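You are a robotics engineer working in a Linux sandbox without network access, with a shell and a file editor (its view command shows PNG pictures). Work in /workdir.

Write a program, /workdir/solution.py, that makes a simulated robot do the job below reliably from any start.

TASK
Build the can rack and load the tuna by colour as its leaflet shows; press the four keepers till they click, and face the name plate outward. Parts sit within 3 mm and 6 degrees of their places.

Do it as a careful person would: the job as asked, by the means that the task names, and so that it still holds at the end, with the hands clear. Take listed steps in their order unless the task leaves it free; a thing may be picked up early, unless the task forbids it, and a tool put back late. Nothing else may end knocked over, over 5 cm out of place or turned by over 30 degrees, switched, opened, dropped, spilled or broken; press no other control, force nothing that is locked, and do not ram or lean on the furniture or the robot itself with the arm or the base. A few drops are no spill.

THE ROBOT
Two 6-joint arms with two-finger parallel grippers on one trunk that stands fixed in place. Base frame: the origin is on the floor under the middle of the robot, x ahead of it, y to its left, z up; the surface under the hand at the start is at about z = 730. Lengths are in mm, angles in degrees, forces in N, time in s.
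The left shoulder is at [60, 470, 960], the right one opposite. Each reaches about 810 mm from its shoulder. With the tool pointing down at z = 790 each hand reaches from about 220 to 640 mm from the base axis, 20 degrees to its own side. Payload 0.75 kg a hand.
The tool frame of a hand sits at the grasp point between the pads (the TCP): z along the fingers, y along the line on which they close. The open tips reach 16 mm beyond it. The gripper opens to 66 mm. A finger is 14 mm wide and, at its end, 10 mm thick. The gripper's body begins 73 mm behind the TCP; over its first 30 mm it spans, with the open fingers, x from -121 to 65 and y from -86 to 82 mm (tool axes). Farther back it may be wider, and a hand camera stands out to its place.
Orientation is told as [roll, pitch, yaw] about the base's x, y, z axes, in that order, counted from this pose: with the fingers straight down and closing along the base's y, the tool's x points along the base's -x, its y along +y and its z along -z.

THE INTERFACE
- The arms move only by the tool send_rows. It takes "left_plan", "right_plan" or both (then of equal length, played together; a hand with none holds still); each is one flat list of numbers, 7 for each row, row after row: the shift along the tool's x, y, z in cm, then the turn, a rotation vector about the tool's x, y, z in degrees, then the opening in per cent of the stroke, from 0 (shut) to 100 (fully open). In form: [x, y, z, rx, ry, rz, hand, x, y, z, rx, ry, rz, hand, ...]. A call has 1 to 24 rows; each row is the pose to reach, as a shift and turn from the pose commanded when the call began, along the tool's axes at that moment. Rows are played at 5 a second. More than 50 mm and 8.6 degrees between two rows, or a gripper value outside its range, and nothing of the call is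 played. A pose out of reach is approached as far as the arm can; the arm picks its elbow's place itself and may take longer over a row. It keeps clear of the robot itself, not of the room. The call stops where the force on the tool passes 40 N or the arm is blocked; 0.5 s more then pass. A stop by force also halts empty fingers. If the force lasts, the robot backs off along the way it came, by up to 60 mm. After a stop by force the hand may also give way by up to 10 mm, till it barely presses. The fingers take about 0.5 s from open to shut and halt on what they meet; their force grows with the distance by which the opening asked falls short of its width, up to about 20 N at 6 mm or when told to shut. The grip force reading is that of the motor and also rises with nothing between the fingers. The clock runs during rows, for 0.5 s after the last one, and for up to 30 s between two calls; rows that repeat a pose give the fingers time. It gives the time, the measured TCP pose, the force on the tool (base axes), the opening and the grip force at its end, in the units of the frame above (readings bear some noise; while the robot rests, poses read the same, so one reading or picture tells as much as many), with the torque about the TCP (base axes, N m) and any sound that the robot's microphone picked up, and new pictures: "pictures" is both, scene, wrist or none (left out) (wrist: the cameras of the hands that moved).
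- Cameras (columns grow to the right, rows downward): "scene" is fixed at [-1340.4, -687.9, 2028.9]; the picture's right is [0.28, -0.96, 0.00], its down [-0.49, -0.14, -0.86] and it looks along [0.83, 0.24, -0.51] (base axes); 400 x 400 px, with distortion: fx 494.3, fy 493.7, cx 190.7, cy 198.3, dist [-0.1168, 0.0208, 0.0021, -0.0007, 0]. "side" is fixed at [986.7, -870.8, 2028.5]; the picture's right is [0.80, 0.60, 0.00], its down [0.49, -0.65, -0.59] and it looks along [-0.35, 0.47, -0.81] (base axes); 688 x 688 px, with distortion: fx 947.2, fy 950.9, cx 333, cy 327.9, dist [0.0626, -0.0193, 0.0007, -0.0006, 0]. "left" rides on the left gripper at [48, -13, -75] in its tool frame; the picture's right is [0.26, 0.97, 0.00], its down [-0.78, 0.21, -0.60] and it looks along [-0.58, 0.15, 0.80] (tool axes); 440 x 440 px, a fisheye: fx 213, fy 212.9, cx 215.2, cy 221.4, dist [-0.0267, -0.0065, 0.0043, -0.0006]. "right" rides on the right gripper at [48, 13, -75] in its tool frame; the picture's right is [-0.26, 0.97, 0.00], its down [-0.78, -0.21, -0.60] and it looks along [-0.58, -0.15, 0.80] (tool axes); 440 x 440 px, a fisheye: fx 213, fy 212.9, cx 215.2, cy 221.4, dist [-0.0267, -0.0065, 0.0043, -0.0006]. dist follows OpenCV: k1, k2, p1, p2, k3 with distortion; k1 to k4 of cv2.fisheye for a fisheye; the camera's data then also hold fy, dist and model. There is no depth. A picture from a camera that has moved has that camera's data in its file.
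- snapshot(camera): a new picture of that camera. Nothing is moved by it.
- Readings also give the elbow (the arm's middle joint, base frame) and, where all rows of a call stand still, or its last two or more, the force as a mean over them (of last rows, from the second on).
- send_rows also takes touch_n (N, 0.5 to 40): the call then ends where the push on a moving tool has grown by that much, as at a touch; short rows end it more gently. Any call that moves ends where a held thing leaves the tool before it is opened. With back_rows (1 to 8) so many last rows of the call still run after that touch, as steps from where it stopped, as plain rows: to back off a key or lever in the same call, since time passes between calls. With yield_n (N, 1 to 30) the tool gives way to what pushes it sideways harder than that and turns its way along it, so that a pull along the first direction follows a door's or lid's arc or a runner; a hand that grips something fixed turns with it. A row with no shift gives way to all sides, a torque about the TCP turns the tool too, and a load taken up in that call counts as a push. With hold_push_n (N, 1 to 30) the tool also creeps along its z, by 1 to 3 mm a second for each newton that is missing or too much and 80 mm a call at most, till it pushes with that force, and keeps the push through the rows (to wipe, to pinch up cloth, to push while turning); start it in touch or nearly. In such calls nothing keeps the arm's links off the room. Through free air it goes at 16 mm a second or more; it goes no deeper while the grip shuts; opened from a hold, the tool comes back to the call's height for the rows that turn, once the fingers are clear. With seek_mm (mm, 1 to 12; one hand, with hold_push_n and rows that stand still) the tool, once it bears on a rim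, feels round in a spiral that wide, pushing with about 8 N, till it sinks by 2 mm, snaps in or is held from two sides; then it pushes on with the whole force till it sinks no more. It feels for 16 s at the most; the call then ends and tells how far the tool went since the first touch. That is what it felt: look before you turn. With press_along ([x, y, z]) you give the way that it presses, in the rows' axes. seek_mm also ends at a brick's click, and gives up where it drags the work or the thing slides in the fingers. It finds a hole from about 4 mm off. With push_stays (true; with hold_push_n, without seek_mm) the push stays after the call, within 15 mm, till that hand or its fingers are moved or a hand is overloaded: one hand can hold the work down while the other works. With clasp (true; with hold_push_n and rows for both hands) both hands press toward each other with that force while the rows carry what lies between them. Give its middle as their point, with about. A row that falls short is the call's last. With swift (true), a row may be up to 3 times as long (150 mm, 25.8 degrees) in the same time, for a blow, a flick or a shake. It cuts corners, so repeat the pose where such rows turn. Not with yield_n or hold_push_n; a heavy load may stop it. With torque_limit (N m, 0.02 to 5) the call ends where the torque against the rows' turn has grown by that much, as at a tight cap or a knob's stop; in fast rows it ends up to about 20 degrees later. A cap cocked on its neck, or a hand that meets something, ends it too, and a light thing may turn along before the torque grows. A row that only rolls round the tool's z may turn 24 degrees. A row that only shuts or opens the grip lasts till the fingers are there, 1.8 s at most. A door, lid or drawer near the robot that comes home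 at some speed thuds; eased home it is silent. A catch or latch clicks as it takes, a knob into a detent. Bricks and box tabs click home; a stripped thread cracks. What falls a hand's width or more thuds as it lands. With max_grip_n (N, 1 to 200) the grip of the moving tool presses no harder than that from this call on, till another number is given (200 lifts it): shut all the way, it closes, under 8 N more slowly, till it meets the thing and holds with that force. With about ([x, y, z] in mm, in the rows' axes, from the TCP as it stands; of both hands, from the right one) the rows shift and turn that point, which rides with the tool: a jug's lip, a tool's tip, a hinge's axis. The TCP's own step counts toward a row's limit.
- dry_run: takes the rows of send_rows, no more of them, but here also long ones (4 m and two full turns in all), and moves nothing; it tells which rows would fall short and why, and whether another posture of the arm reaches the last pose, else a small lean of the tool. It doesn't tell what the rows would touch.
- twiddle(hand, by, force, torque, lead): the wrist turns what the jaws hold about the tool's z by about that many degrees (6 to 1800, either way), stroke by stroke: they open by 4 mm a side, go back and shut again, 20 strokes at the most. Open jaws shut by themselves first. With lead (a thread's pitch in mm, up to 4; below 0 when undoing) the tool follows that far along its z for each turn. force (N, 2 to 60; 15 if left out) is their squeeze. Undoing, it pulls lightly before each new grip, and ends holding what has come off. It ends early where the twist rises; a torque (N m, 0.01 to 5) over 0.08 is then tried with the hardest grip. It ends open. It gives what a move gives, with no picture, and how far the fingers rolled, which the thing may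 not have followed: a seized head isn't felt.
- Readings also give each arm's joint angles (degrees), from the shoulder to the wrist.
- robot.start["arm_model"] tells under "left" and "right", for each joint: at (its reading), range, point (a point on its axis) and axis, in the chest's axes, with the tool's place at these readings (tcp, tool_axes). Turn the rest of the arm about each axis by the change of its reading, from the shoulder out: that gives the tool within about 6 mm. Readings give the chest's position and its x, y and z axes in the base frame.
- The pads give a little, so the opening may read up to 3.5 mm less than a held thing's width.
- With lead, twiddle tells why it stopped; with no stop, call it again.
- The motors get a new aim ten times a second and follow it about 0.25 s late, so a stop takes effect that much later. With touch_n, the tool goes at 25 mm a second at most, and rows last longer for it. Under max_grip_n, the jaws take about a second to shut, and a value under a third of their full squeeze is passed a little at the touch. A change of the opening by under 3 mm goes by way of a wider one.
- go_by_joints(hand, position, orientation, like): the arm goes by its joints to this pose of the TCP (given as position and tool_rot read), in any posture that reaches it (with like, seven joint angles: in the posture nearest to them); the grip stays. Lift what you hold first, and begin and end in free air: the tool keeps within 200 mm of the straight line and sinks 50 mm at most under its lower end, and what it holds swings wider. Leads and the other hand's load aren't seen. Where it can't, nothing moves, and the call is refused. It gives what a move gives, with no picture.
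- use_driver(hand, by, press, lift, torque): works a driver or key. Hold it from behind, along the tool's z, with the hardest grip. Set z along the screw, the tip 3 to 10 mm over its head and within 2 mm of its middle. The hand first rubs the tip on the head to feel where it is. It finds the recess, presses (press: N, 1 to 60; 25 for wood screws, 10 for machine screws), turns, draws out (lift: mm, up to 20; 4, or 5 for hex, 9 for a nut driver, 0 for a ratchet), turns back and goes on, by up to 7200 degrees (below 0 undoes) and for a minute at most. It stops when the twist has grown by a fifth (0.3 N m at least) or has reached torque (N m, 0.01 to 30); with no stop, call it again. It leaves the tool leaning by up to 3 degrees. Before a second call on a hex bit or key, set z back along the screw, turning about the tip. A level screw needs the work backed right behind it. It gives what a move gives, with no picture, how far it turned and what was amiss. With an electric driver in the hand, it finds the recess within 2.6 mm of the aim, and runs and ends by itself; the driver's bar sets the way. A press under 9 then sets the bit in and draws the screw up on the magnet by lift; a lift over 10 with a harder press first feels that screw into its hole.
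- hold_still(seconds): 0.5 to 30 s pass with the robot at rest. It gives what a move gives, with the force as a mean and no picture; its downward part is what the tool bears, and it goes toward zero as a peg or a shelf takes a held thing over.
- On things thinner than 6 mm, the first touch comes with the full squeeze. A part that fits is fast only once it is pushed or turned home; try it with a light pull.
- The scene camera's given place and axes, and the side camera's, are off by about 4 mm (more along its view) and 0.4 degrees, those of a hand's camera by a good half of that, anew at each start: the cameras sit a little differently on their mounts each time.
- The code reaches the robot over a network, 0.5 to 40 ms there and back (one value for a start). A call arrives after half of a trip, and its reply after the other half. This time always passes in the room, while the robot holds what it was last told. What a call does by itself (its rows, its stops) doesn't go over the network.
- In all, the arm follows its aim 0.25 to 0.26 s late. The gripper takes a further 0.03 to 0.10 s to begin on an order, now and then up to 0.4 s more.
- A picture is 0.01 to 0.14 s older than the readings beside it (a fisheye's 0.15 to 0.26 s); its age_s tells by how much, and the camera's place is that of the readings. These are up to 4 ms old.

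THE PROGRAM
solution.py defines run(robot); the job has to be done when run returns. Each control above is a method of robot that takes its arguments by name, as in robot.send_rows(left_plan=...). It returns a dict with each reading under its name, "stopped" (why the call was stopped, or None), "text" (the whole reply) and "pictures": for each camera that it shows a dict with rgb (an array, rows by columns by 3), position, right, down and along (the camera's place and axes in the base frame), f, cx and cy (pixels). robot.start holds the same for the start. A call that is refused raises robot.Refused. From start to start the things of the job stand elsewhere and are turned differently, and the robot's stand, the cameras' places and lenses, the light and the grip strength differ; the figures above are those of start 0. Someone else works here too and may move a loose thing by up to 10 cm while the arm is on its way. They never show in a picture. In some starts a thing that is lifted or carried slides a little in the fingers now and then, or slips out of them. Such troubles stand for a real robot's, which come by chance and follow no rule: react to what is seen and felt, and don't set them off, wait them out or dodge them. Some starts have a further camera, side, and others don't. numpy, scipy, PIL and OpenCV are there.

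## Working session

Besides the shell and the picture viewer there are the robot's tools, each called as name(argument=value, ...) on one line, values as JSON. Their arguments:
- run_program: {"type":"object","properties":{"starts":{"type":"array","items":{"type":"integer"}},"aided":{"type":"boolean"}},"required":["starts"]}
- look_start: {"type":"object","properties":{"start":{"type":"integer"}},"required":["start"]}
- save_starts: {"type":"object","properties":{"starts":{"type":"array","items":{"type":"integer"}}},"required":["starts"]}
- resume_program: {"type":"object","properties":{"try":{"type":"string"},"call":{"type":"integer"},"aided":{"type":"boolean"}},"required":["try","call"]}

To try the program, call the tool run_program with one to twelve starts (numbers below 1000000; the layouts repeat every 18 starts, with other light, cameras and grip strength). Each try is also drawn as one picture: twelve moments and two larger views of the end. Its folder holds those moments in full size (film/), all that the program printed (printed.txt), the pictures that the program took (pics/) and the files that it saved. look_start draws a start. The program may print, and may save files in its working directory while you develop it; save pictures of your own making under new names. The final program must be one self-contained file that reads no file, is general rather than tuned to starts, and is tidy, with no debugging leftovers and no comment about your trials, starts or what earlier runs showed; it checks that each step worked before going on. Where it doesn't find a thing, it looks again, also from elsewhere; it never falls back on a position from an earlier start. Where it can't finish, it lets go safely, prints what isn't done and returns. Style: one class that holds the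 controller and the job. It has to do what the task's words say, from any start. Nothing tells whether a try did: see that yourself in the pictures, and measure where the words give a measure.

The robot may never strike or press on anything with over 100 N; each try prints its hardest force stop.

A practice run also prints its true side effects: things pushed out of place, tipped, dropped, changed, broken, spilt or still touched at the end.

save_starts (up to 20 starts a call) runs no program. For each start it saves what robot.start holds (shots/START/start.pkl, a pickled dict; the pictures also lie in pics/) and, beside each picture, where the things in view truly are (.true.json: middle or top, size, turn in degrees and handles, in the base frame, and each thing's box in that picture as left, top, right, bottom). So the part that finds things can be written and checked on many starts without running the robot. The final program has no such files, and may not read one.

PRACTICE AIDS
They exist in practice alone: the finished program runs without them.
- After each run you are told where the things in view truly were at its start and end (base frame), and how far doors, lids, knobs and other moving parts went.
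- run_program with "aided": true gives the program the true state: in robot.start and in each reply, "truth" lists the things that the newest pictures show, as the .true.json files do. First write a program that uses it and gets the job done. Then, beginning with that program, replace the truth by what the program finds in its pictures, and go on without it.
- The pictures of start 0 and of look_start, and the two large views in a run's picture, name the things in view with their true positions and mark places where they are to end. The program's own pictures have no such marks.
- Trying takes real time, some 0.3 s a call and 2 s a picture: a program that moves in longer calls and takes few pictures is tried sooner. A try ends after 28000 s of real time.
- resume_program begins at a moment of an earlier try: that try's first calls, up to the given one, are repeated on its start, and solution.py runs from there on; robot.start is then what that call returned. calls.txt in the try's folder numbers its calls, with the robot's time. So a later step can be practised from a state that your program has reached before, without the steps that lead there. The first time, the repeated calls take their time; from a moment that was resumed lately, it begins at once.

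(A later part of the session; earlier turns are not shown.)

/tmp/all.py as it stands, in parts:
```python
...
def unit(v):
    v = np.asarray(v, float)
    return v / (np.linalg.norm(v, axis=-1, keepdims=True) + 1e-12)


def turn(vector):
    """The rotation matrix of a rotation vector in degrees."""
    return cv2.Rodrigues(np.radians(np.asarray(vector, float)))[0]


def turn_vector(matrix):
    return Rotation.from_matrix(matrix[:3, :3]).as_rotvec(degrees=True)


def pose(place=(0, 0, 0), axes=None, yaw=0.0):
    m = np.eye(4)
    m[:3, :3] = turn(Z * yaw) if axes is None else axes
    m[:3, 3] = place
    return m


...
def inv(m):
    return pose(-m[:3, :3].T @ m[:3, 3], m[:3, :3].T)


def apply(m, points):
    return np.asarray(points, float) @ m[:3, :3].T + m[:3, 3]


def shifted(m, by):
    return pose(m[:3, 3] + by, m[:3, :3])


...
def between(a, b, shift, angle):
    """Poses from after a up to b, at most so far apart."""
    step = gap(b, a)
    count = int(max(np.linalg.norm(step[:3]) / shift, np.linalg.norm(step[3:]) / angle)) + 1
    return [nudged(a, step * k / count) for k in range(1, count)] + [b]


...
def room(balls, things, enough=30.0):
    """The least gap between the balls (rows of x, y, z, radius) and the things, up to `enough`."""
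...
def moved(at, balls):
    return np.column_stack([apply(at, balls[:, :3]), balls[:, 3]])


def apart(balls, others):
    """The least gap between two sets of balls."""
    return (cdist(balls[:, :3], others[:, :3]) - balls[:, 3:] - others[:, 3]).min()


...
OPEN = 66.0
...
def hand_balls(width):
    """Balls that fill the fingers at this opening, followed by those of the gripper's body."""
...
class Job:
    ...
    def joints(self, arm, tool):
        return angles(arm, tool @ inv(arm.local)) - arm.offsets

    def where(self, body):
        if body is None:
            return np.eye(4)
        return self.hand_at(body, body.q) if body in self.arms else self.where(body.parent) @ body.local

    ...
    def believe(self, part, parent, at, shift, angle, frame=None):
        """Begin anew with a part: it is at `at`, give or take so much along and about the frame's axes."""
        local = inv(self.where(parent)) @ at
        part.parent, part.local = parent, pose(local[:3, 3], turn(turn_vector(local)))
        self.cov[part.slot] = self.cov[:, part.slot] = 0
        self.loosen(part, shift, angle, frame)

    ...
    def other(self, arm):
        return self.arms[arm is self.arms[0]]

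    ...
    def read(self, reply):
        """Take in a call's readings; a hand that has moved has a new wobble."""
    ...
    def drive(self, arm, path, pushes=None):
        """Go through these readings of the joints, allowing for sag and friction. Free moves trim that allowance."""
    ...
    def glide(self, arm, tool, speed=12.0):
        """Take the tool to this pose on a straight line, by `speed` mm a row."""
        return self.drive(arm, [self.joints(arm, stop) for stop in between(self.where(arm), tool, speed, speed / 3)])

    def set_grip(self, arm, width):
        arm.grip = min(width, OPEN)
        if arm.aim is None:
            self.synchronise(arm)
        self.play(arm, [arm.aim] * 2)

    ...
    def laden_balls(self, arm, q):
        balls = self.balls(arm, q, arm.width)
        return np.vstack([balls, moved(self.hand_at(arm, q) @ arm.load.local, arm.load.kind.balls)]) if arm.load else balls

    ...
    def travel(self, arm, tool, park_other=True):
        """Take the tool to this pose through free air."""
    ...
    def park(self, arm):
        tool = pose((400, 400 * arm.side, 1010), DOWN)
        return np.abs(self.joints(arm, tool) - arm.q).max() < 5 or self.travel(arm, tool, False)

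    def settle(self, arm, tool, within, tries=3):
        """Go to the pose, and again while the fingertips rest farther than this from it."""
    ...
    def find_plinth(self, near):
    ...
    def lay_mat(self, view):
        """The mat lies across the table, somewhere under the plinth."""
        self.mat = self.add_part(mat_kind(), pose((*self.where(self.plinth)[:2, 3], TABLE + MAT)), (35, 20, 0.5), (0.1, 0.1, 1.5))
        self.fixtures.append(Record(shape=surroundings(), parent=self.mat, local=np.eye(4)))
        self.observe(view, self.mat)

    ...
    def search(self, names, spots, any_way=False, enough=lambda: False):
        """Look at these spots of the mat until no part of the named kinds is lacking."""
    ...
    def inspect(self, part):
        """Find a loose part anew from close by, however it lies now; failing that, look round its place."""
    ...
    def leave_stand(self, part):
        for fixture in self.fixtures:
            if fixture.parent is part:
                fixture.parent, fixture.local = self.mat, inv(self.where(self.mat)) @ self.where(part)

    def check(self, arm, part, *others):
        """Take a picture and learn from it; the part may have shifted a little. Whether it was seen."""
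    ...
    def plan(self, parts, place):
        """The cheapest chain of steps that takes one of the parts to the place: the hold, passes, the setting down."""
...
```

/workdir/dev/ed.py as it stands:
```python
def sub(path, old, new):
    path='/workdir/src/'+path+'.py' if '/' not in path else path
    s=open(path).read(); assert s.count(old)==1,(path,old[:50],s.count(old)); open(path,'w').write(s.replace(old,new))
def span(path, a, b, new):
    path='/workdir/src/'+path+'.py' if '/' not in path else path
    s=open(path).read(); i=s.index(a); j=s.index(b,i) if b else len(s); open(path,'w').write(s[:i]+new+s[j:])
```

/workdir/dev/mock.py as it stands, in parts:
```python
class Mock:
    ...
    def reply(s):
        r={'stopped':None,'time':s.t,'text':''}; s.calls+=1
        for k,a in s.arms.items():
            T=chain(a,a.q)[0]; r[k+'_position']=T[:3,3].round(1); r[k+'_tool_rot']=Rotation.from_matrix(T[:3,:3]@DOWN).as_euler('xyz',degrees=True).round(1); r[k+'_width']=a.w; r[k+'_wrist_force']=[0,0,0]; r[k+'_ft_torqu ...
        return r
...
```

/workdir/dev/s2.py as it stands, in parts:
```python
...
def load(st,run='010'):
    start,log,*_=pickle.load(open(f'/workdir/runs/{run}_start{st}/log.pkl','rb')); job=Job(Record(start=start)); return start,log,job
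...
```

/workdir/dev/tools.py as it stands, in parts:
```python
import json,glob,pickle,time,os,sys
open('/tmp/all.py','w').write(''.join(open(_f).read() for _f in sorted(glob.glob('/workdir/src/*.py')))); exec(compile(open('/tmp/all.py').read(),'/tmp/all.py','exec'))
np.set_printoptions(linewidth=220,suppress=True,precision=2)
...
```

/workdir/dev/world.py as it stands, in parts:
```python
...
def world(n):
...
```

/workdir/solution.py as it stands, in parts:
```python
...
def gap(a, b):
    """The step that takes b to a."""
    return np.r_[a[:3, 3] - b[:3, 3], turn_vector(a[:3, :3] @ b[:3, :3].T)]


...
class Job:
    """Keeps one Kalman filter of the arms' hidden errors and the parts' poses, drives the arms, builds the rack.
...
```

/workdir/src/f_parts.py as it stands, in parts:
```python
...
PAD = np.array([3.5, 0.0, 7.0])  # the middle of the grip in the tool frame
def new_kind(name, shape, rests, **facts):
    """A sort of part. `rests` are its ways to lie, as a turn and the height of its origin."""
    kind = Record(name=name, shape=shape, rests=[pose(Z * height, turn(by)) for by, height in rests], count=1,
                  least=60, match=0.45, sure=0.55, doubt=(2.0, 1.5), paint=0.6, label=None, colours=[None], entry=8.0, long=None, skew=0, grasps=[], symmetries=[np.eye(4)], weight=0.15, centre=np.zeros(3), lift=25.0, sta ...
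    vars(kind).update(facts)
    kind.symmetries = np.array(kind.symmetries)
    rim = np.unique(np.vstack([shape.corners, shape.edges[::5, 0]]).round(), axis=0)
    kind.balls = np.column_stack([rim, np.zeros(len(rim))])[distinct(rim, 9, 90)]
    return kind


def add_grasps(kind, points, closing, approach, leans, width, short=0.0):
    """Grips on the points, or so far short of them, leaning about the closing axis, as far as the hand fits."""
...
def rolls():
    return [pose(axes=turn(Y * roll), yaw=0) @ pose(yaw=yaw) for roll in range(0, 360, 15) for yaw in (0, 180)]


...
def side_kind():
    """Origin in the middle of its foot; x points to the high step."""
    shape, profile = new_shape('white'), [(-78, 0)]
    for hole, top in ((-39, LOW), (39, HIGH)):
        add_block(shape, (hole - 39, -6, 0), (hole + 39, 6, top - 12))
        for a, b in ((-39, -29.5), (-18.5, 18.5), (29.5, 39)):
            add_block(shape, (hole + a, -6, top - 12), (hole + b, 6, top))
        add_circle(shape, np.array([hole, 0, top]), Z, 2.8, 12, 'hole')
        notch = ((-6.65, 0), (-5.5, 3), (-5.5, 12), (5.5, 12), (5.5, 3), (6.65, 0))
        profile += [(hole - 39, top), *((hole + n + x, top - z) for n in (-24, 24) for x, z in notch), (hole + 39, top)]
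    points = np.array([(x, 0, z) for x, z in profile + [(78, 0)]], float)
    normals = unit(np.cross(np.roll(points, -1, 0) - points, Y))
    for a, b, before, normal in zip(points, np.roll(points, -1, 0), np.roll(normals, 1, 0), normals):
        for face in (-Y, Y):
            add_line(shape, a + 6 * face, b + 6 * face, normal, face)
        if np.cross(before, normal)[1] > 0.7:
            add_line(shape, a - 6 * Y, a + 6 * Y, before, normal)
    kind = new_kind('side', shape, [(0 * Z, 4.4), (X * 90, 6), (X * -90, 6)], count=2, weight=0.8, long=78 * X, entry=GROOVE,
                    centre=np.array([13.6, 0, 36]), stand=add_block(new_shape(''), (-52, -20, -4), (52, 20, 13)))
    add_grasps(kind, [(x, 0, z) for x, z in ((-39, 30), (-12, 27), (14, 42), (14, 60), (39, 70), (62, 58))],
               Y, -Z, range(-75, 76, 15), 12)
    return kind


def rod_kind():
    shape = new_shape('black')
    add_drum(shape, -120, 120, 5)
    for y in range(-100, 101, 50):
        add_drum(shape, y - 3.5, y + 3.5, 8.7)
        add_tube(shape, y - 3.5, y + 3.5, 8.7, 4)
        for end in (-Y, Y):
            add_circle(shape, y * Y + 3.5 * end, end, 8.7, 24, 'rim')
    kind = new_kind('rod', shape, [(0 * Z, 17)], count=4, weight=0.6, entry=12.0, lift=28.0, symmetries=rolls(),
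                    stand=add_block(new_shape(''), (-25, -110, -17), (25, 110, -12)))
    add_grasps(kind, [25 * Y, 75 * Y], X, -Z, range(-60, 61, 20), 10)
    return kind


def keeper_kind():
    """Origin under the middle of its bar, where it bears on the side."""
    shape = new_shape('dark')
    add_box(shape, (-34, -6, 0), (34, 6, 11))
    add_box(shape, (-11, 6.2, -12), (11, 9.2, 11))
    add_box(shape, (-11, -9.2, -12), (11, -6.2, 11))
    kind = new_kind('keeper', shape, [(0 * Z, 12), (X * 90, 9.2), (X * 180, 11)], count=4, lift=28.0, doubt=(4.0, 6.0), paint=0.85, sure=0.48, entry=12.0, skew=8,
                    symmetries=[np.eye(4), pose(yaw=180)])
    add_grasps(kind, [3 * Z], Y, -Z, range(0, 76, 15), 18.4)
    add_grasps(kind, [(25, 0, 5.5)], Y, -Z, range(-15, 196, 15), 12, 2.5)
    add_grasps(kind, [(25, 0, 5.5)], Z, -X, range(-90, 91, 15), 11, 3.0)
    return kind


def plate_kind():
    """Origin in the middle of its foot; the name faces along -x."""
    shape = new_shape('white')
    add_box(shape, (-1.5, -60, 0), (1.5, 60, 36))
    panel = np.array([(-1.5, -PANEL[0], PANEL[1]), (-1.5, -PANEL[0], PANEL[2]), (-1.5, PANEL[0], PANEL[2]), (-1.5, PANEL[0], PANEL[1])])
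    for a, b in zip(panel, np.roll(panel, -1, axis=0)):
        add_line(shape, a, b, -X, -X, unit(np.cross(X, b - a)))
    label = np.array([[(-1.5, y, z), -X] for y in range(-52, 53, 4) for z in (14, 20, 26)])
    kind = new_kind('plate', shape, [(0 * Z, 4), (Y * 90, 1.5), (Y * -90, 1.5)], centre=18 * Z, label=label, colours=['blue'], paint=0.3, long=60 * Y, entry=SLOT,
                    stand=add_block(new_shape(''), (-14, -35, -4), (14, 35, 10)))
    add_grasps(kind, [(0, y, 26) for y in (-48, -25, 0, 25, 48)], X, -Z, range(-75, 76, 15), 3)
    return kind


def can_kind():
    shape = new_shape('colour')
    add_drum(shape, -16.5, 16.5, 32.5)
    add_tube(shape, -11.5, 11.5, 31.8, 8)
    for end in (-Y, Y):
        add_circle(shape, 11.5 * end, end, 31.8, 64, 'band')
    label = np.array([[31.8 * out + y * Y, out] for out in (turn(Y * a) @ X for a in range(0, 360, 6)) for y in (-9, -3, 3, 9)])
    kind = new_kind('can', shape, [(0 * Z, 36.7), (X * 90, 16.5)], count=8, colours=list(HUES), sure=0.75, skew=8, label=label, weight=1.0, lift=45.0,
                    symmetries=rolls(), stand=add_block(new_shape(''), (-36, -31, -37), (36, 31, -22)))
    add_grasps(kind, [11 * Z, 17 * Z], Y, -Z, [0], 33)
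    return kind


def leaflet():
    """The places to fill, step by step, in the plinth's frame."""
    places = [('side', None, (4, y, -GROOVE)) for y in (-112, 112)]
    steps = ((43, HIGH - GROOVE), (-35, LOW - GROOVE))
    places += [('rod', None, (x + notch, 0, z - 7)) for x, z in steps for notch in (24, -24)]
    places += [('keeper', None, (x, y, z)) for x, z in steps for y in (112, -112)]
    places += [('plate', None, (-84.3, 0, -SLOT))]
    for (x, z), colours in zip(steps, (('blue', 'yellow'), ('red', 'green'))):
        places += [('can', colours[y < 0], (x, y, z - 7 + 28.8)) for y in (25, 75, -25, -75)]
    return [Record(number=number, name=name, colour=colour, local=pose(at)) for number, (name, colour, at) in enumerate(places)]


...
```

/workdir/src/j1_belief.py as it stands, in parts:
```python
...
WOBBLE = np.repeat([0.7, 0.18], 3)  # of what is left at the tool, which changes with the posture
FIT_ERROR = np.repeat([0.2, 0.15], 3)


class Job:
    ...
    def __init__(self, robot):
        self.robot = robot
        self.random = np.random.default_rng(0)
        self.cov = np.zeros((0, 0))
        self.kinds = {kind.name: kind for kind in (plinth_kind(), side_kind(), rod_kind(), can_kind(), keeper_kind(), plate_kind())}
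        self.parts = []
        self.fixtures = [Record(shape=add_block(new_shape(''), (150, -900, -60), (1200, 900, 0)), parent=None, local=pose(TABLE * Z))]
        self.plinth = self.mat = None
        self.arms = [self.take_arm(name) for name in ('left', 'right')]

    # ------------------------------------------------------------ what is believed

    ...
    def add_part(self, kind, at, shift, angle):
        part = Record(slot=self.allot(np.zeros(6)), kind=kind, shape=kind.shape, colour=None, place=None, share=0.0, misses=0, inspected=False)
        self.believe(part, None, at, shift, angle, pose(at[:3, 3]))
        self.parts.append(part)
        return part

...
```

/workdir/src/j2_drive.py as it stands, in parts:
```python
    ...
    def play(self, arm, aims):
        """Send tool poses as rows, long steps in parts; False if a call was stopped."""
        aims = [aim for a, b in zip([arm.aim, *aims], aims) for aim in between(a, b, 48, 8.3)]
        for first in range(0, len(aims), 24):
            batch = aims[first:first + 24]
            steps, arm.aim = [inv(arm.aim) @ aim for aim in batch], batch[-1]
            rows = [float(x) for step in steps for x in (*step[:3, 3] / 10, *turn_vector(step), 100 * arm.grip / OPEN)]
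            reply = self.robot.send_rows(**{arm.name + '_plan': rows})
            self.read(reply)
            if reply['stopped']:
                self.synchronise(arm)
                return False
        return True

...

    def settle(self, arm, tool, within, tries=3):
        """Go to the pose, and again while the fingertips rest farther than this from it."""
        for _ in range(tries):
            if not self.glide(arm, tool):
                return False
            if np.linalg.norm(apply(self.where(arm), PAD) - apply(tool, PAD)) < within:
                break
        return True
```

View /workdir/v/k.png

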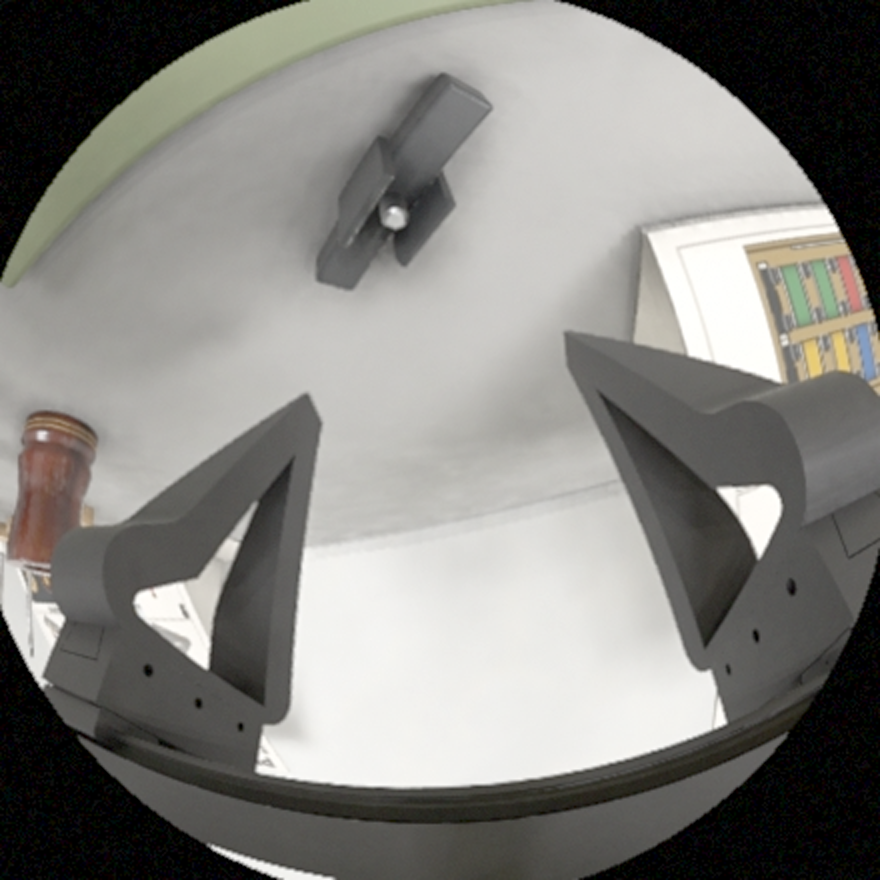

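```bash
cd /workdir; python - <<'EOF'
exec(open('dev/ed.py').read())
sub('f_parts','''    add_grasps(kind, [(25, 0, 5.5)], Y, -Z, range(-15, 196, 15), 12, 2.5)''','''    add_grasps(kind, [-6 * Z], Y, Z, range(0, 61, 15), 18.4)
    add_grasps(kind, [(25, 0, 5.5)], Y, -Z, range(-15, 106, 15), 12, 2.5)''')
sub('f_parts','((-39, 30), (-12, 27), (14, 42), (14, 60), (39, 70), (62, 58))','((-63, 20), (-39, 30), (-12, 27), (14, 42), (14, 60), (39, 70), (62, 58))')
sub('f_parts','entry=8.0, long=None,','entry=8.0, long=None, rolls=False,')
sub('f_parts','lift=28.0, symmetries=rolls(),','lift=28.0, rolls=True, symmetries=rolls(),')
sub('f_parts','''lift=45.0,
                    symmetries''','''lift=45.0, entry=22.0, rolls=True,
                    symmetries''')
sub('f_parts','Record(number=number, name=name, colour=colour, local=pose(at))','Record(number=number, name=name, colour=colour, local=pose(at), part=None)')
sub('j2_drive','''            self.read(reply)
            if reply['stopped']:''','''            self.read(reply)
            self.clicks += 'click' in reply['text']
            if reply['stopped']:''')
sub('j1_belief','''        self.plinth = self.mat = None
''','''        self.plinth = self.mat = None
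        self.places = leaflet()
        self.clicks = 0
''')
EOF
cat > src/j5_skills.py <<'EOF'

    # ------------------------------------------------------------ handling the parts

    def relabel(self, part, symmetry):
        """Count a symmetric part's pose from another of its like axes."""
        part.local = part.local @ symmetry
        back = np.kron(np.eye(2), symmetry[:3, :3].T)
        self.cov[part.slot] = back @ self.cov[part.slot]
        self.cov[:, part.slot] = self.cov[:, part.slot] @ back.T
        for fixture in self.fixtures:
            if fixture.parent is part:
                fixture.local = inv(symmetry) @ fixture.local

    def grab(self, part, step):
        """Bring the hand to the part, correcting by sight, and shut it. Whether it holds the part."""
        arm, first = step.arm, self.where(part)

        def tool(back):
            return unrolled(part.kind, self.where(part), first) @ step.tool @ pose(-back * Z)

        near = next(back for back in range(4, 200, 4) if room(moved(tool(back), hand_balls(0)[:66]), [(part.shape, first)]) > 5)
        arm.grip = min(step.grasp.width + step.play, OPEN)
        if not self.travel(arm, tool(max(45, near + 10)), part.parent not in self.arms):
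            return False
        for back in [near] * (near < 32) + [0]:
            if not (self.check(arm, part) and self.settle(arm, tool(back), step.play / 5)):
                return self.back_off(arm, 30) and False
        seen = self.check(arm, part)
        if seen is False or not self.settle(arm, tool(0), min(step.play / 4, 2.5), True):
            return self.back_off(arm, 45) and False
        self.set_grip(arm, 0)
        if abs(arm.width + 1 - step.grasp.width) > 4:
            self.set_grip(arm, max(arm.width, step.grasp.width) + step.play)
            return self.back_off(arm, 45) and False
        held = inv(self.where(arm)) @ unrolled(part.kind, self.where(part), first) @ step.symmetry
        self.leave_stand(part)
        self.believe(part, arm, self.where(arm) @ squared(held, step.grasp.tool), (1.5, 0.4, 1.5), (1, 2, 1), self.where(arm) @ pose(PAD))
        arm.load, part.width, part.inspected = part, step.grasp.width, False
        return True

    def back_off(self, arm, distance):
        """Draw the hand back along its fingers, or as far as the arm allows."""
        return any(self.glide(arm, self.where(arm) @ pose(-share * distance * Z), 15) for share in (1, 0.7, 0.4))

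    def holds(self, arm, *others):
        """Whether opening and picture agree that the part is still between the fingers; else it counts as lying about."""
        part = arm.load
        seen = abs(arm.width + 1 - part.width) < 4 and self.check(arm, part, *others)
        if not (seen or arm.width > 2):
            self.lose(arm)
        return arm.load is not None

    def lose(self, arm):
        part, arm.load = arm.load, None
        self.believe(part, None, self.where(part), 20, 20)
        part.lost = True

    def pick(self, step):
        arm, part = step.arm, step.part
        if not self.grab(part, step):
            part.lost = True
            return
        if part.place:
            part.place.part = part.place = None
        self.glide(arm, shifted(self.where(arm), part.kind.lift * Z), 8)
        self.holds(arm)

    def hand_over(self, part, step):
        giver, taker = part.parent, step.arm
        if apart(self.laden_balls(giver, self.joints(giver, step.at @ inv(part.local))), self.laden_balls(taker, taker.q)) < 60:
            self.park(taker)
        if not (self.travel(giver, step.at @ inv(part.local), False) and self.holds(giver)):
            return
        width = part.width
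        if self.grab(part, step):
            giver.load = None
            self.set_grip(giver, width + 12)
            self.back_off(giver, 60)
            self.park(giver)
            self.holds(taker)

    def put(self, part, place, step):
        """Carry the part over its place, line it up by sight, seat it, let go and see that it sits."""
        arm, kind, first = part.parent, part.kind, part.local
        rest = place.local @ step.tool @ first
        marks = [self.plinth] + [other.part for other in self.places if other.part and other.name in ('side', 'rod')]

        def tool(by):
            return self.where(self.plinth) @ by @ rest @ inv(unrolled(kind, part.local, first))

        if not (self.travel(arm, tool(pose((kind.entry + 22) * Z))) and self.holds(arm, *marks)):
            return
        way = seating(kind, place)
        for _ in range(3):
            if not (self.glide(arm, tool(way[0])) and self.holds(arm, *marks)):
                return
            if np.linalg.norm(apply(self.where(arm), PAD) - apply(tool(way[0]), PAD)) < 2.5:
                break
        for attempt in range(4):
            clicks = self.clicks
            self.seat(arm, [tool(by) for by in way], kind, attempt)
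            if not self.holds(arm, *marks):
                return
            if self.height(part, place) < 2.5:
                break
        else:
            self.glide(arm, shifted(self.where(arm), 20 * Z), 8)
            return
        self.let_go(arm, place, step)

    def seat(self, arm, tools, kind, attempt):
        stops = [stop for a, b in zip([self.where(arm), *tools], tools) for stop in between(a, b, 1.5, 1.0)]
        pushes = np.zeros((len(stops) + 3, 3))
        pushes[-3:] = np.outer((0.5, 1, 1), -kind.push * Z)
        self.drive(arm, [self.joints(arm, stop) for stop in stops + stops[-1:] * 3], pushes)

    def height(self, part, place):
        """How far the part's highest end stands above where it belongs."""
        at, ends = inv(place.local) @ inv(self.where(self.plinth)) @ self.where(part), np.outer((1, -1), part.kind.ends)
        return apply(at, ends)[:, 2].max()

    def let_go(self, arm, place, step):
        part = arm.load
        self.drive(arm, [arm.q], [0 * Z])
        self.set_grip(arm, part.width + min(step.play, 12))
        arm.load = None
        self.believe(part, self.plinth, self.where(part), 1.5, 1.5)
        self.back_off(arm, 55)
        part.place, place.part = place, part
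        self.check(arm, part, self.plinth)
EOF
cat >> src/f_parts.py <<'EOF'


def unrolled(kind, at, like):
    """The pose `at`, for a round part rolled about its axis to be most like the other."""
    return at @ pose(axes=turn(Y * turn_vector(inv(at) @ like)[1])) if kind.rolls else at


def squared(held, grip):
    """A part's pose in the tool's frame once the shutting fingers have centred it and laid its faces to theirs."""
    closing, point = held[:3, :3] @ grip[:3, 1], apply(held @ grip, PAD)
    flat = pose(point * (1, 0, 1), turn(np.degrees(np.cross(closing, Y))))
    return flat @ pose(-point) @ held


def seating(kind, place):
    """Steps from over the place into it, in the plinth's frame. A long foot goes in by one corner and slides home."""
    if kind.long is None:
        return [pose((kind.entry + 4) * Z), np.eye(4)]
    corner, along = place.local[:3, 3] + kind.long, unit(kind.long)
    tilt = turn(np.cross(Z, along) * np.degrees(8 / np.linalg.norm(2 * kind.long)))
    stages = ((-3, kind.entry + 4, tilt), (-3, kind.entry - 4, tilt), (2, kind.entry - 4.5, tilt), (1.5, kind.entry - 5.5, None), (0, 0, None))
    return [pose(corner + slide * along + height * Z, axes) @ pose(-corner) for slide, height, axes in stages]
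EOF
cat > src/j6_job.py <<'EOF'

    # ------------------------------------------------------------ the job

    def loose(self, place):
        return [part for part in self.parts if part.kind.name == place.name and part.place is None and place.colour in (None, part.colour)]

    def survey(self):
        view = self.find_plinth((530, -30))
        if view is None:
            return False
        self.lay_mat(view)
        names = ['rod', 'side', 'plate', 'can', 'keeper']
        self.search(names, [((x, y), 20, 0) for x, y in TOUR])
        return True

    def fill(self, place):
        """Bring a fitting part to the place, stage by stage, from however things stand."""
        for _ in range(12):
            if place.part:
                return True
            parts = self.loose(place)
            parts = [part for part in parts if part.parent in self.arms] or parts
            if not parts:
                self.search([place.name], [((x, y), 20, 0) for x, y in TOUR], True, lambda: self.loose(place))
                continue
            steps = self.plan(parts, place)
            if steps is None:
                return False
            part = steps[0].part
            if part.parent in self.arms:
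                self.put(part, place, steps[1]) if len(steps) == 2 else self.hand_over(part, steps[1])
            elif part.lost or part.kind.name == 'keeper' and not part.inspected:
                self.inspect(part)
            else:
                self.pick(steps[0])
        return False

    def work(self):
        if self.survey():
            for place in self.places:
                if not self.fill(place):
                    break
EOF
python - <<'EOF'
exec(open('/workdir/dev/ed.py').read())
sub('j1_belief','misses=0, inspected=False)','misses=0, inspected=False, lost=False)')
sub('j1_belief',"FIT_ERROR = np.repeat([0.2, 0.15], 3)\n","""FIT_ERROR = np.repeat([0.2, 0.15], 3)
TOUR = [(-100, 0), (-100, -260), (-100, -480), (100, -480), (100, -260), (100, 0), (100, 260), (-100, 260), (-100, 480), (100, 480)]  # over the mat
""")
sub('f_parts','rolls=False,','rolls=False, ends=0 * X, push=2.0,')
sub('f_parts','long=78 * X,','long=78 * X, ends=78 * X, push=4.0,')
sub('f_parts','long=60 * Y,','long=60 * Y, ends=60 * Y,')
sub('f_parts','count=4, weight=0.6,','count=4, weight=0.6, ends=112 * Y, push=0.5,')
sub('f_parts','entry=12.0, skew=8,','entry=12.0, skew=8, push=15.0,')
sub('f_parts','entry=22.0,','entry=22.0, push=0.5,')
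span('j2_drive','    def settle(',None,'''    def settle(self, arm, tool, within, there=False):
        """Go to the pose, unless nearly `there`, and again while the fingertips rest farther than this from it."""
        for attempt in range(3):
            if (attempt or there) and np.linalg.norm(apply(self.where(arm), PAD) - apply(tool, PAD)) < within:
                break
            if not self.glide(arm, tool):
                return False
        return True
''')
EOF
python - <<'EOF'
import json
print(json.load(open('/workdir/shots/5/pics/000_scene.true.json'))['things'][:3])
EOF
```

```text
[{'name': 'bamboo plinth', 'centre': [536.0, -55.0, 752.0], 'size': [256.0, 188.0, 20.0], 'yaw': -90.0, 'tilt': 0, 'foot_top_z': [742.0, 762.0], 'box': [208, 168, 287, 251]}, {'name': 'stepped side', 'centre': [564.0, 227.0, 789.0], 'size': [12.0, 156.0, 87.0], 'yaw': 180.0, 'tilt': 0, 'foot_top_z': [746.0, 833.0], 'box': [266, 120, 278, 161]}, {'name': 'stepped side', 'centre': [616.0, 227.0, 789.0], 'size': [12.0, 156.0, 87.0], 'yaw': 180.0, 'tilt': 0, 'foot_top_z': [746.0, 833.0], 'box': [283, 121, 294, 165]}]
```

```bash
cd /workdir; cat > dev/t.py <<'EOF'


# ---- dev tail
import pickle, time, traceback, os
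ONLY = None
STATE = None
#CONFIG
class Tap:
    def __init__(s, robot):
        s.r, s.start, s.Refused, s.rec, s.t, s.truth, s.pics = robot, robot.start, robot.Refused, [], 0, {}, 0
    def __getattr__(s, name):
        def call(**k):
            reply = getattr(s.r, name)(**k)
            s.rec.append((name, k, {a: ({c: {e: f for e, f in d.items() if e != 'rgb'} for c, d in b.items()} if a == 'pictures' and b else b) for a, b in reply.items()}))
            s.t = reply.get('time', s.t); s.last = reply if 'time' in reply else getattr(s, 'last', None)
            if name == 'snapshot': s.pics += 1; s.truth = reply.get('truth') or []
            extra = [l for l in reply.get('text', '').split('\n') if any(w in l.lower() for w in ('sound', 'click', 'thud', 'heard', 'short', 'reach'))]
            if reply.get('stopped') or extra: log('!! %s %s %s' % (name, reply.get('stopped'), extra))
            return reply
        return call
LOG = Record(f=None, depth=0, job=None, hook=None)
def log(text):
    r = LOG.job.robot
    LOG.f.write('%3d p%-3d %4.0fs %s%s\n' % (len(r.rec), r.pics, r.t, ' ' * LOG.depth, text)); LOG.f.flush()
def v(a, n=1): return '(' + ' '.join('%.*f' % (n, x) for x in np.ravel(a)) + ')'
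def tag(x):
    if isinstance(x, Record):
        if hasattr(x, 'grasp'): return '%s[%s]%s c%.1f play%s' % (x.arm.name[0].upper(), v(apply(x.grasp.tool, PAD), 0), v(x.grasp.tool[:3, 2]), x.cost, getattr(x, 'play', ''))
        if hasattr(x, 'kind'): return '%s%d' % (x.kind.name, x.slot.start // 6)
        if hasattr(x, 'shoulder'): return x.name[0].upper()
        if hasattr(x, 'number'): return '#%d%s' % (x.number, x.name)
        if hasattr(x, 'rgb'): return 'view'
        return getattr(x, 'name', 'rec')
    if isinstance(x, list): return '[' + ', '.join(map(tag, x[:4])) + ']' if x and not isinstance(x[0], (np.ndarray, tuple)) else '[%d]' % len(x)
    if isinstance(x, np.ndarray): return v(x[:3, 3] if x.shape == (4, 4) else x, 0)
    if isinstance(x, float): return '%.1f' % x
    return '' if callable(x) else str(x)
WORDS = {'side': 'stepped side', 'rod': 'collared rod', 'can': 'tuna', 'plate': 'name plate', 'plinth': 'plinth'}
def state(job, part):
    at = job.where(part); out = 'share %.2f' % part.share
    if part.parent in job.arms: out += ' held ' + v(gap(inv(part.local), part.grip0)) if hasattr(part, 'grip0') else ''
    place = getattr(job, 'current', None)
    if place is not None and job.plinth:
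        rel = inv(place.local) @ inv(job.where(job.plinth)) @ at
        if np.linalg.norm(rel[:3, 3]) < 60: out += ' vs place ' + v(rel[:3, 3]) + v(turn_vector(min((rel @ s for s in part.kind.symmetries), key=lambda m: -np.trace(m))))
    truth = job.robot.truth or []; mid = apply(at, part.shape.middle)
    same = [t for t in truth if WORDS.get(part.kind.name, '?') in t['name'] and 'centre' in t]; pl = [t for t in truth if 'plinth' in t['name']]
    if same:
        t = min(same, key=lambda t: np.linalg.norm(mid - t['centre'])); err = mid - t['centre']
        if pl: err = err - (apply(job.where(job.plinth), (0, 0, -10)) - pl[0]['centre'])
        out += ' err%s %s tilt %s' % ('P' if pl else '', v(err), t.get('tilt'))
    return out
def wrap_method(name, after=None, before=False):
    f = getattr(Job, name)
    def g(self, *a, **k):
        if before: log('%s %s' % (name, ' '.join(map(tag, a)))); LOG.depth += 1
        t0 = time.process_time(); out = f(self, *a, **k)
        if before: LOG.depth -= 1
        text = after(self, out, *a) if after else ''
        if text is not None: log('%s%s -> %s %s%s' % (name, '' if before else ' ' + ' '.join(map(tag, a[:2])), tag(out), text, ' [%.0fs cpu]' % (time.process_time() - t0) if time.process_time() - t0 > 8 else ''))
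        if LOG.hook: LOG.hook(self, name, out, a)
        return out
    setattr(Job, name, g)
def after_grab(job, out, part, step):
    if out: part.grip0 = inv(part.local)
    return 'width %.1f' % step.arm.width
def force(job, arm): return 'F' + v(job.robot.last[arm.name + '_wrist_force'], 0)
_fill = Job.fill
def fill(job, place):
    if ONLY is not None and place.number not in ONLY: return True
    job.current = place
    return _fill(job, place)
Job.fill = fill
for n in ('fill', 'put', 'hand_over', 'pick', 'inspect', 'search', 'let_go', 'press', 'fetch'):
    if hasattr(Job, n): wrap_method(n, lambda *a: None, True)
wrap_method('grab', after_grab)
wrap_method('plan'); wrap_method('lose'); wrap_method('forget')
wrap_method('discover', lambda j, o, *a: ' '.join('%s%s%.2f' % (p.colour or '', v(j.where(p)[:3, 3], 0), p.share) for p in o) if o else None)
wrap_method('check', lambda j, o, arm, part, *a: state(j, part))
wrap_method('seat', lambda j, o, arm, tools, *a: 'left ' + v(apply(j.where(arm), PAD) - apply(tools[-1], PAD)) + force(j, arm))
for n in ('travel', 'glide'): wrap_method(n, lambda j, o, *a: None if o else '')
wrap_method('picture', lambda *a: None)
def run(robot):
    LOG.f = open('log.txt', 'w'); tap = Tap(robot)
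    if STATE: job = pickle.loads(STATE); job.robot = tap
    else: job = Job(tap)
    LOG.job = job
    try:
        if STATE: all(job.fill(place) for place in job.places)
        else: job.work()
    except Exception:
        log(traceback.format_exc())
    finally:
        pickle.dump((robot.start, tap.rec), open('rec.pkl', 'wb'))
    print('done', sum(p.part is not None for p in job.places), len(tap.rec))
EOF
cat > dev/build.py <<'EOF'
import sys,glob
text=''.join(open(p).read() for p in sorted(glob.glob('/workdir/src/*.py')))
if len(sys.argv)>1: text+=open('/workdir/dev/t.py').read().replace('#CONFIG',sys.argv[1])
open('/workdir/solution.py','w').write(text); compile(text,'solution.py','exec')
EOF
cat > dev/m2.py <<'EOF'
# dry test of the skills on the kinematic mock with perfect sight
exec(open('/workdir/dev/world.py').read()); exec(open('/workdir/dev/t.py').read()); os.chdir('/tmp')
job=world(int(sys.argv[1])); m=job.robot; job.robot=Tap(m); LOG.f=open('/tmp/log.txt','w'); LOG.job=job
Job.observe=lambda s,v,p: True
Job.inspect=lambda s,p: vars(p).update(inspected=True,lost=False)
g=Job.grab
def grab(s,part,step):
    m.width_of=lambda n,w: max(w,step.grasp.width-1.5); return g(s,part,step)
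Job.grab=grab
for p in job.places: print(p.name[:2],int(job.fill(p)),end=' ',flush=True)
print(m.calls,m.pics,m.t)
EOF
export OMP_NUM_THREADS=1; timeout 500 python dev/m2.py 1; head -50 /tmp/log.txt | cut -c1-200
```

```text
si 1 si 1 ro 1 ro 1 ro 1 ro 1 ke 1 ke 1 ke 1 ke 1 pl 1 ca 1 ca 0 ca 1 ca 1 ca 1 ca 1 ca 0 ca 1 235 146 537.4999999999999
  0 p0      0s fill #0side
  0 p0      0s  plan [side6, side7] #0side -> [L[(39 0 70)](-0.3 0.0 -1.0) c2.9 play22, R[(14 0 42)](0.7 0.0 -0.7) c5.6 play16, R[(14 0 42)](0.7 0.0 -0.7) c1.1 play22] 
  0 p0      0s  pick L[(39 0 70)](-0.3 0.0 -1.0) c2.9 play22
  3 p1      5s   check L side6 -> True share 0.00
  5 p2      7s   check L side6 -> True share 0.00
  6 p2      8s   grab side6 L[(39 0 70)](-0.3 0.0 -1.0) c2.9 play22 -> True width 10.5
  8 p3      9s   check L side6 -> True share 0.00 held (0.0 0.0 0.0 0.0 0.0 0.0)
  8 p3      9s  plan [side6] #0side -> [L[(39 0 70)](-0.3 0.0 -1.0) c0.0 play, R[(14 0 42)](0.7 0.0 -0.7) c5.6 play16, R[(14 0 42)](0.7 0.0 -0.7) c1.1 play22] 
  8 p3      9s  hand_over side6 R[(14 0 42)](0.7 0.0 -0.7) c5.6 play16
 11 p4     18s   check L side6 -> True share 0.00 held (0.0 0.0 0.0 0.0 0.0 0.0)
 16 p5     31s   check R side6 -> True share 0.00 held (0.0 0.0 0.0 0.0 0.0 0.0)
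 18 p6     33s   check R side6 -> True share 0.00 held (0.0 0.0 0.0 0.0 0.0 0.0)
 19 p6     34s   grab side6 R[(14 0 42)](0.7 0.0 -0.7) c5.6 play16 -> True width 10.5
 24 p7     44s   check R side6 -> True share 0.00 held (0.0 0.0 0.0 0.0 0.0 0.0)
 24 p7     44s  plan [side6] #0side -> [R[(13 -0 41)](0.7 -0.0 -0.7) c0.0 play, R[(13 -0 41)](0.7 -0.0 -0.7) c1.0 play22] 
 24 p7     44s  put side6 #0side R[(13 -0 41)](0.7 -0.0 -0.7) c1.0 play22
 26 p8     49s   check R side6 -> True share 0.00 held (0.0 0.0 0.0 0.0 0.0 0.0) vs place (1.2 1.4 32.4)(0.0 -0.3 0.4)
 28 p9     50s   check R side6 -> True share 0.00 held (0.0 0.0 0.0 0.0 0.0 0.0) vs place (-2.4 -0.3 16.8)(0.0 2.9 -0.1)
 29 p9     55s   seat R [5] -> None left (-2.5 -2.1 -6.8)F(0 0 0)
 30 p10    55s   check R side6 -> True share 0.00 held (0.0 0.0 0.0 0.0 0.0 0.0) vs place (-2.9 -2.7 -6.6)(-0.7 0.6 0.3)
 30 p10    55s   let_go R #0side R[(13 -0 41)](0.7 -0.0 -0.7) c1.0 play22
 34 p11    58s    check R side6 -> True share 0.00 vs place (-2.7 -1.6 -6.4)(-0.6 0.5 0.6)
 34 p11    58s fill #1side
 34 p11    58s  plan [side7] #1side -> [L[(14 0 60)](0.0 0.0 -1.0) c0.8 play22, L[(14 0 60)](0.0 0.0 -1.0) c0.7 play22] 
 34 p11    58s  pick L[(14 0 60)](0.0 0.0 -1.0) c0.8 play22
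 36 p12    62s   check L side7 -> True share 0.00
 38 p13    64s   check L side7 -> True share 0.00
 39 p13    65s   grab side7 L[(14 0 60)](0.0 0.0 -1.0) c0.8 play22 -> True width 10.5
 41 p14    66s   check L side7 -> True share 0.00 held (0.0 0.0 0.0 0.0 0.0 0.0)
 41 p14    66s  plan [side7] #1side -> [L[(13 -0 59)](-0.0 0.0 -1.0) c0.0 play, L[(13 -0 59)](-0.0 0.0 -1.0) c0.8 play22] 
 41 p14    66s  put side7 #1side L[(13 -0 59)](-0.0 0.0 -1.0) c0.8 play22
 43 p15    71s   check L side7 -> True share 0.00 held (0.0 0.0 0.0 0.0 0.0 0.0) vs place (2.1 -0.1 31.1)(-0.1 -0.4 -0.1)
 45 p16    72s   check L side7 -> True share 0.00 held (0.0 0.0 0.0 0.0 0.0 0.0) vs place (-2.2 -0.1 16.9)(0.0 2.7 -0.3)
 46 p16    77s   seat L [5] -> None left (-1.2 0.3 -1.4)F(0 0 0)
 47 p17    77s   check L side7 -> True share 0.00 held (0.0 0.0 0.0 0.0 0.0 0.0) vs place (-1.5 0.4 -1.3)(0.0 0.3 -0.2)
 47 p17    77s   let_go L #1side L[(13 -0 59)](-0.0 0.0 -1.0) c0.8 play22
 51 p18    80s    check L side7 -> True share 0.00 vs place (-1.8 0.3 -1.1)(0.1 0.3 -0.1)
 51 p18    80s fill #2rod
 51 p18    80s  plan [rod8, rod9, rod10, rod11] #2rod -> [L[(0 25 0)](0.0 0.0 -1.0) c3.0 play22, L[(0 25 0)](0.0 0.0 -1.0) c2.3 play22] 
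 51 p18    80s  pick L[(0 25 0)](0.0 0.0 -1.0) c3.0 play22
 53 p19    84s   check L rod11 -> True share 0.00
 55 p20    86s   check L rod11 -> True share 0.00
 57 p21    87s   check L rod11 -> True share 0.00
 58 p21    88s   grab rod11 L[(0 25 0)](0.0 0.0 -1.0) c3.0 play22 -> True width 8.5
 60 p22    89s   check L rod11 -> True share 0.00 held (0.0 0.0 0.0 0.0 0.0 0.0)
 60 p22    89s  plan [rod11] #2rod -> [L[(0 25 -1)](0.0 -0.0 -1.0) c0.0 play, L[(0 25 -1)](0.0 -0.0 -1.0) c2.4 play22] 
 60 p22    89s  put rod11 #2rod L[(0 25 -1)](0.0 -0.0 -1.0) c2.4 play22
 65 p23   107s   check L rod11 -> True share 0.00 held (0.0 0.0 0.0 0.0 0.0 0.0) vs place (0.8 0.8 35.9)(-0.2 -0.4 0.3)
 67 p24   108s   check L rod11 -> True share 0.00 held (0.0 0.0 0.0 0.0 0.0 0.0) vs place (-0.3 -1.3 17.5)(-0.3 -0.1 -0.1)
 68 p24   112s   seat L [2] -> None left (-0.2 -0.1 0.3)F(0 0 0)
```

```bash
cd /workdir
python dev/build.py "ONLY=None"
```

```text
(no output)
```

run_program(starts=[1,5], aided=true)

```text
start 1: the program ran to its end; ended at 1440 s after 599 calls; force stops 0; side effects: none; picture: runs/011_start1/film.png
truly, at the start (base frame, mm): bamboo plinth middle [486.0, -5.0, 752.0], turned -90.0 degrees; stepped side middle [514.0, 277.0, 789.0], turned 180.0 degrees; stepped side middle [566.0, 277.0, 789.0], turned 180.0 degrees; collared rod middle [308.0, 277.0, 759.0], turned -90.0 degrees; collared rod middle [348.0, 277.0, 759.0], turned -90.0 degrees; collared rod middle [388.0, 277.0, 759.0], turned -90.0 degrees; collared rod middle [428.0, 277.0, 759.0], turned -90.0 degrees; small tuna can middle [324.0, -318.0, 778.0], turned 180.0 degrees; small tuna can middle [434.0, -256.0, 778.0], turned 180.0 degrees; small tuna can middle [324.0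, -194.0, 778.0], turned 180.0 degrees; small tuna can middle [324.0, -380.0, 778.0], turned 180.0 degrees; small tuna can middle [434.0, -318.0, 778.0], turned 180.0 degrees; small tuna can middle [324.0, -256.0, 778.0], turned 180.0 degrees; small tuna can middle [434.0, -194.0, 778.0], turned 180.0 degrees; small tuna can middle [434.0, -380.0, 778.0], turned 180.0 degrees; name plate middle [325.0, -5.0, 764.0], turned -90.0 degrees
truly, at the end (base frame, mm): bamboo plinth middle [486.0, -5.0, 752.0], turned -90.0 degrees; stepped side middle [490.0, -117.0, 793.0], turned -90.0 degrees; stepped side middle [489.0, 107.0, 793.0], turned -90.0 degrees; collared rod middle [426.0, -6.0, 785.0], turned -90.0 degrees; collared rod middle [474.0, -6.0, 785.0], turned 90.0 degrees; collared rod middle [553.0, -5.0, 830.0], turned 90.0 degrees; collared rod middle [505.0, -6.0, 830.0], turned 90.0 degrees; small tuna can middle [324.0, -318.0, 778.0], turned 180.0 degrees; small tuna can middle [434.0, -256.0, 778.0], turned 180.0 degrees; small tuna can middle [324.0, -194.0, 778.0], turned 180.0 degrees; small tuna can middle [324.0, -380.0, 778.0], turned 180.0 degrees; small tuna can middle [434.0, -318.0, 778.0], turned 180.0 degrees; small tuna can middle [324.0, -256.0, 778.0], turned 180.0 degrees; small tuna can middle [434.0, -194.0, 778.0], turned 180.0 degrees; small tuna can middle [434.0, -380.0, 778.0], turned 180.0 degrees; name plate middle [325.0, -5.0, 764.0], turned -90.0 degrees
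done 10 599

start 5: the program ran to its end; ended at 114 s after 27 calls; force stops 0; side effects: none; picture: runs/011_start5/film.png
truly, at the start (base frame, mm): bamboo plinth middle [536.0, -55.0, 752.0], turned -90.0 degrees; stepped side middle [564.0, 227.0, 789.0], turned 180.0 degrees; stepped side middle [616.0, 227.0, 789.0], turned 180.0 degrees; collared rod middle [358.0, 227.0, 759.0], turned -90.0 degrees; collared rod middle [398.0, 227.0, 759.0], turned -90.0 degrees; collared rod middle [438.0, 227.0, 759.0], turned -90.0 degrees; collared rod middle [478.0, 227.0, 759.0], turned -90.0 degrees; small tuna can middle [374.0, -368.0, 778.0], turned 180.0 degrees; small tuna can middle [484.0, -306.0, 778.0], turned 180.0 degrees; small tuna can middle [374.0, -244.0, 778.0], turned 180.0 degrees; small tuna can middle [374.0, -430.0, 778.0], turned 180.0 degrees; small tuna can middle [484.0, -368.0, 778.0], turned 180.0 degrees; small tuna can middle [374.0, -306.0, 778.0], turned 180.0 degrees; small tuna can middle [484.0, -244.0, 778.0], turned 180.0 degrees; small tuna can middle [484.0, -430.0, 778.0], turned 180.0 degrees; name plate middle [375.0, -55.0, 764.0], turned -90.0 degrees
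truly, at the end (base frame, mm): bamboo plinth middle [536.0, -55.0, 752.0], turned -90.0 degrees; stepped side middle [564.0, 227.0, 789.0], turned 180.0 degrees; stepped side middle [616.0, 227.0, 789.0], turned 180.0 degrees; collared rod middle [358.0, 227.0, 759.0], turned -90.0 degrees; collared rod middle [398.0, 227.0, 759.0], turned -90.0 degrees; collared rod middle [438.0, 227.0, 759.0], turned -90.0 degrees; collared rod middle [478.0, 227.0, 759.0], turned -90.0 degrees; small tuna can middle [374.0, -368.0, 778.0], turned 180.0 degrees; small tuna can middle [484.0, -306.0, 778.0], turned 180.0 degrees; small tuna can middle [374.0, -244.0, 778.0], turned 180.0 degrees; small tuna can middle [374.0, -430.0, 778.0], turned 180.0 degrees; small tuna can middle [484.0, -368.0, 778.0], turned 180.0 degrees; small tuna can middle [374.0, -306.0, 778.0], turned 180.0 degrees; small tuna can middle [484.0, -244.0, 778.0], turned 180.0 degrees; small tuna can middle [484.0, -430.0, 778.0], turned 180.0 degrees; name plate middle [375.0, -55.0, 764.0], turned -90.0 degrees
done 0 27
```

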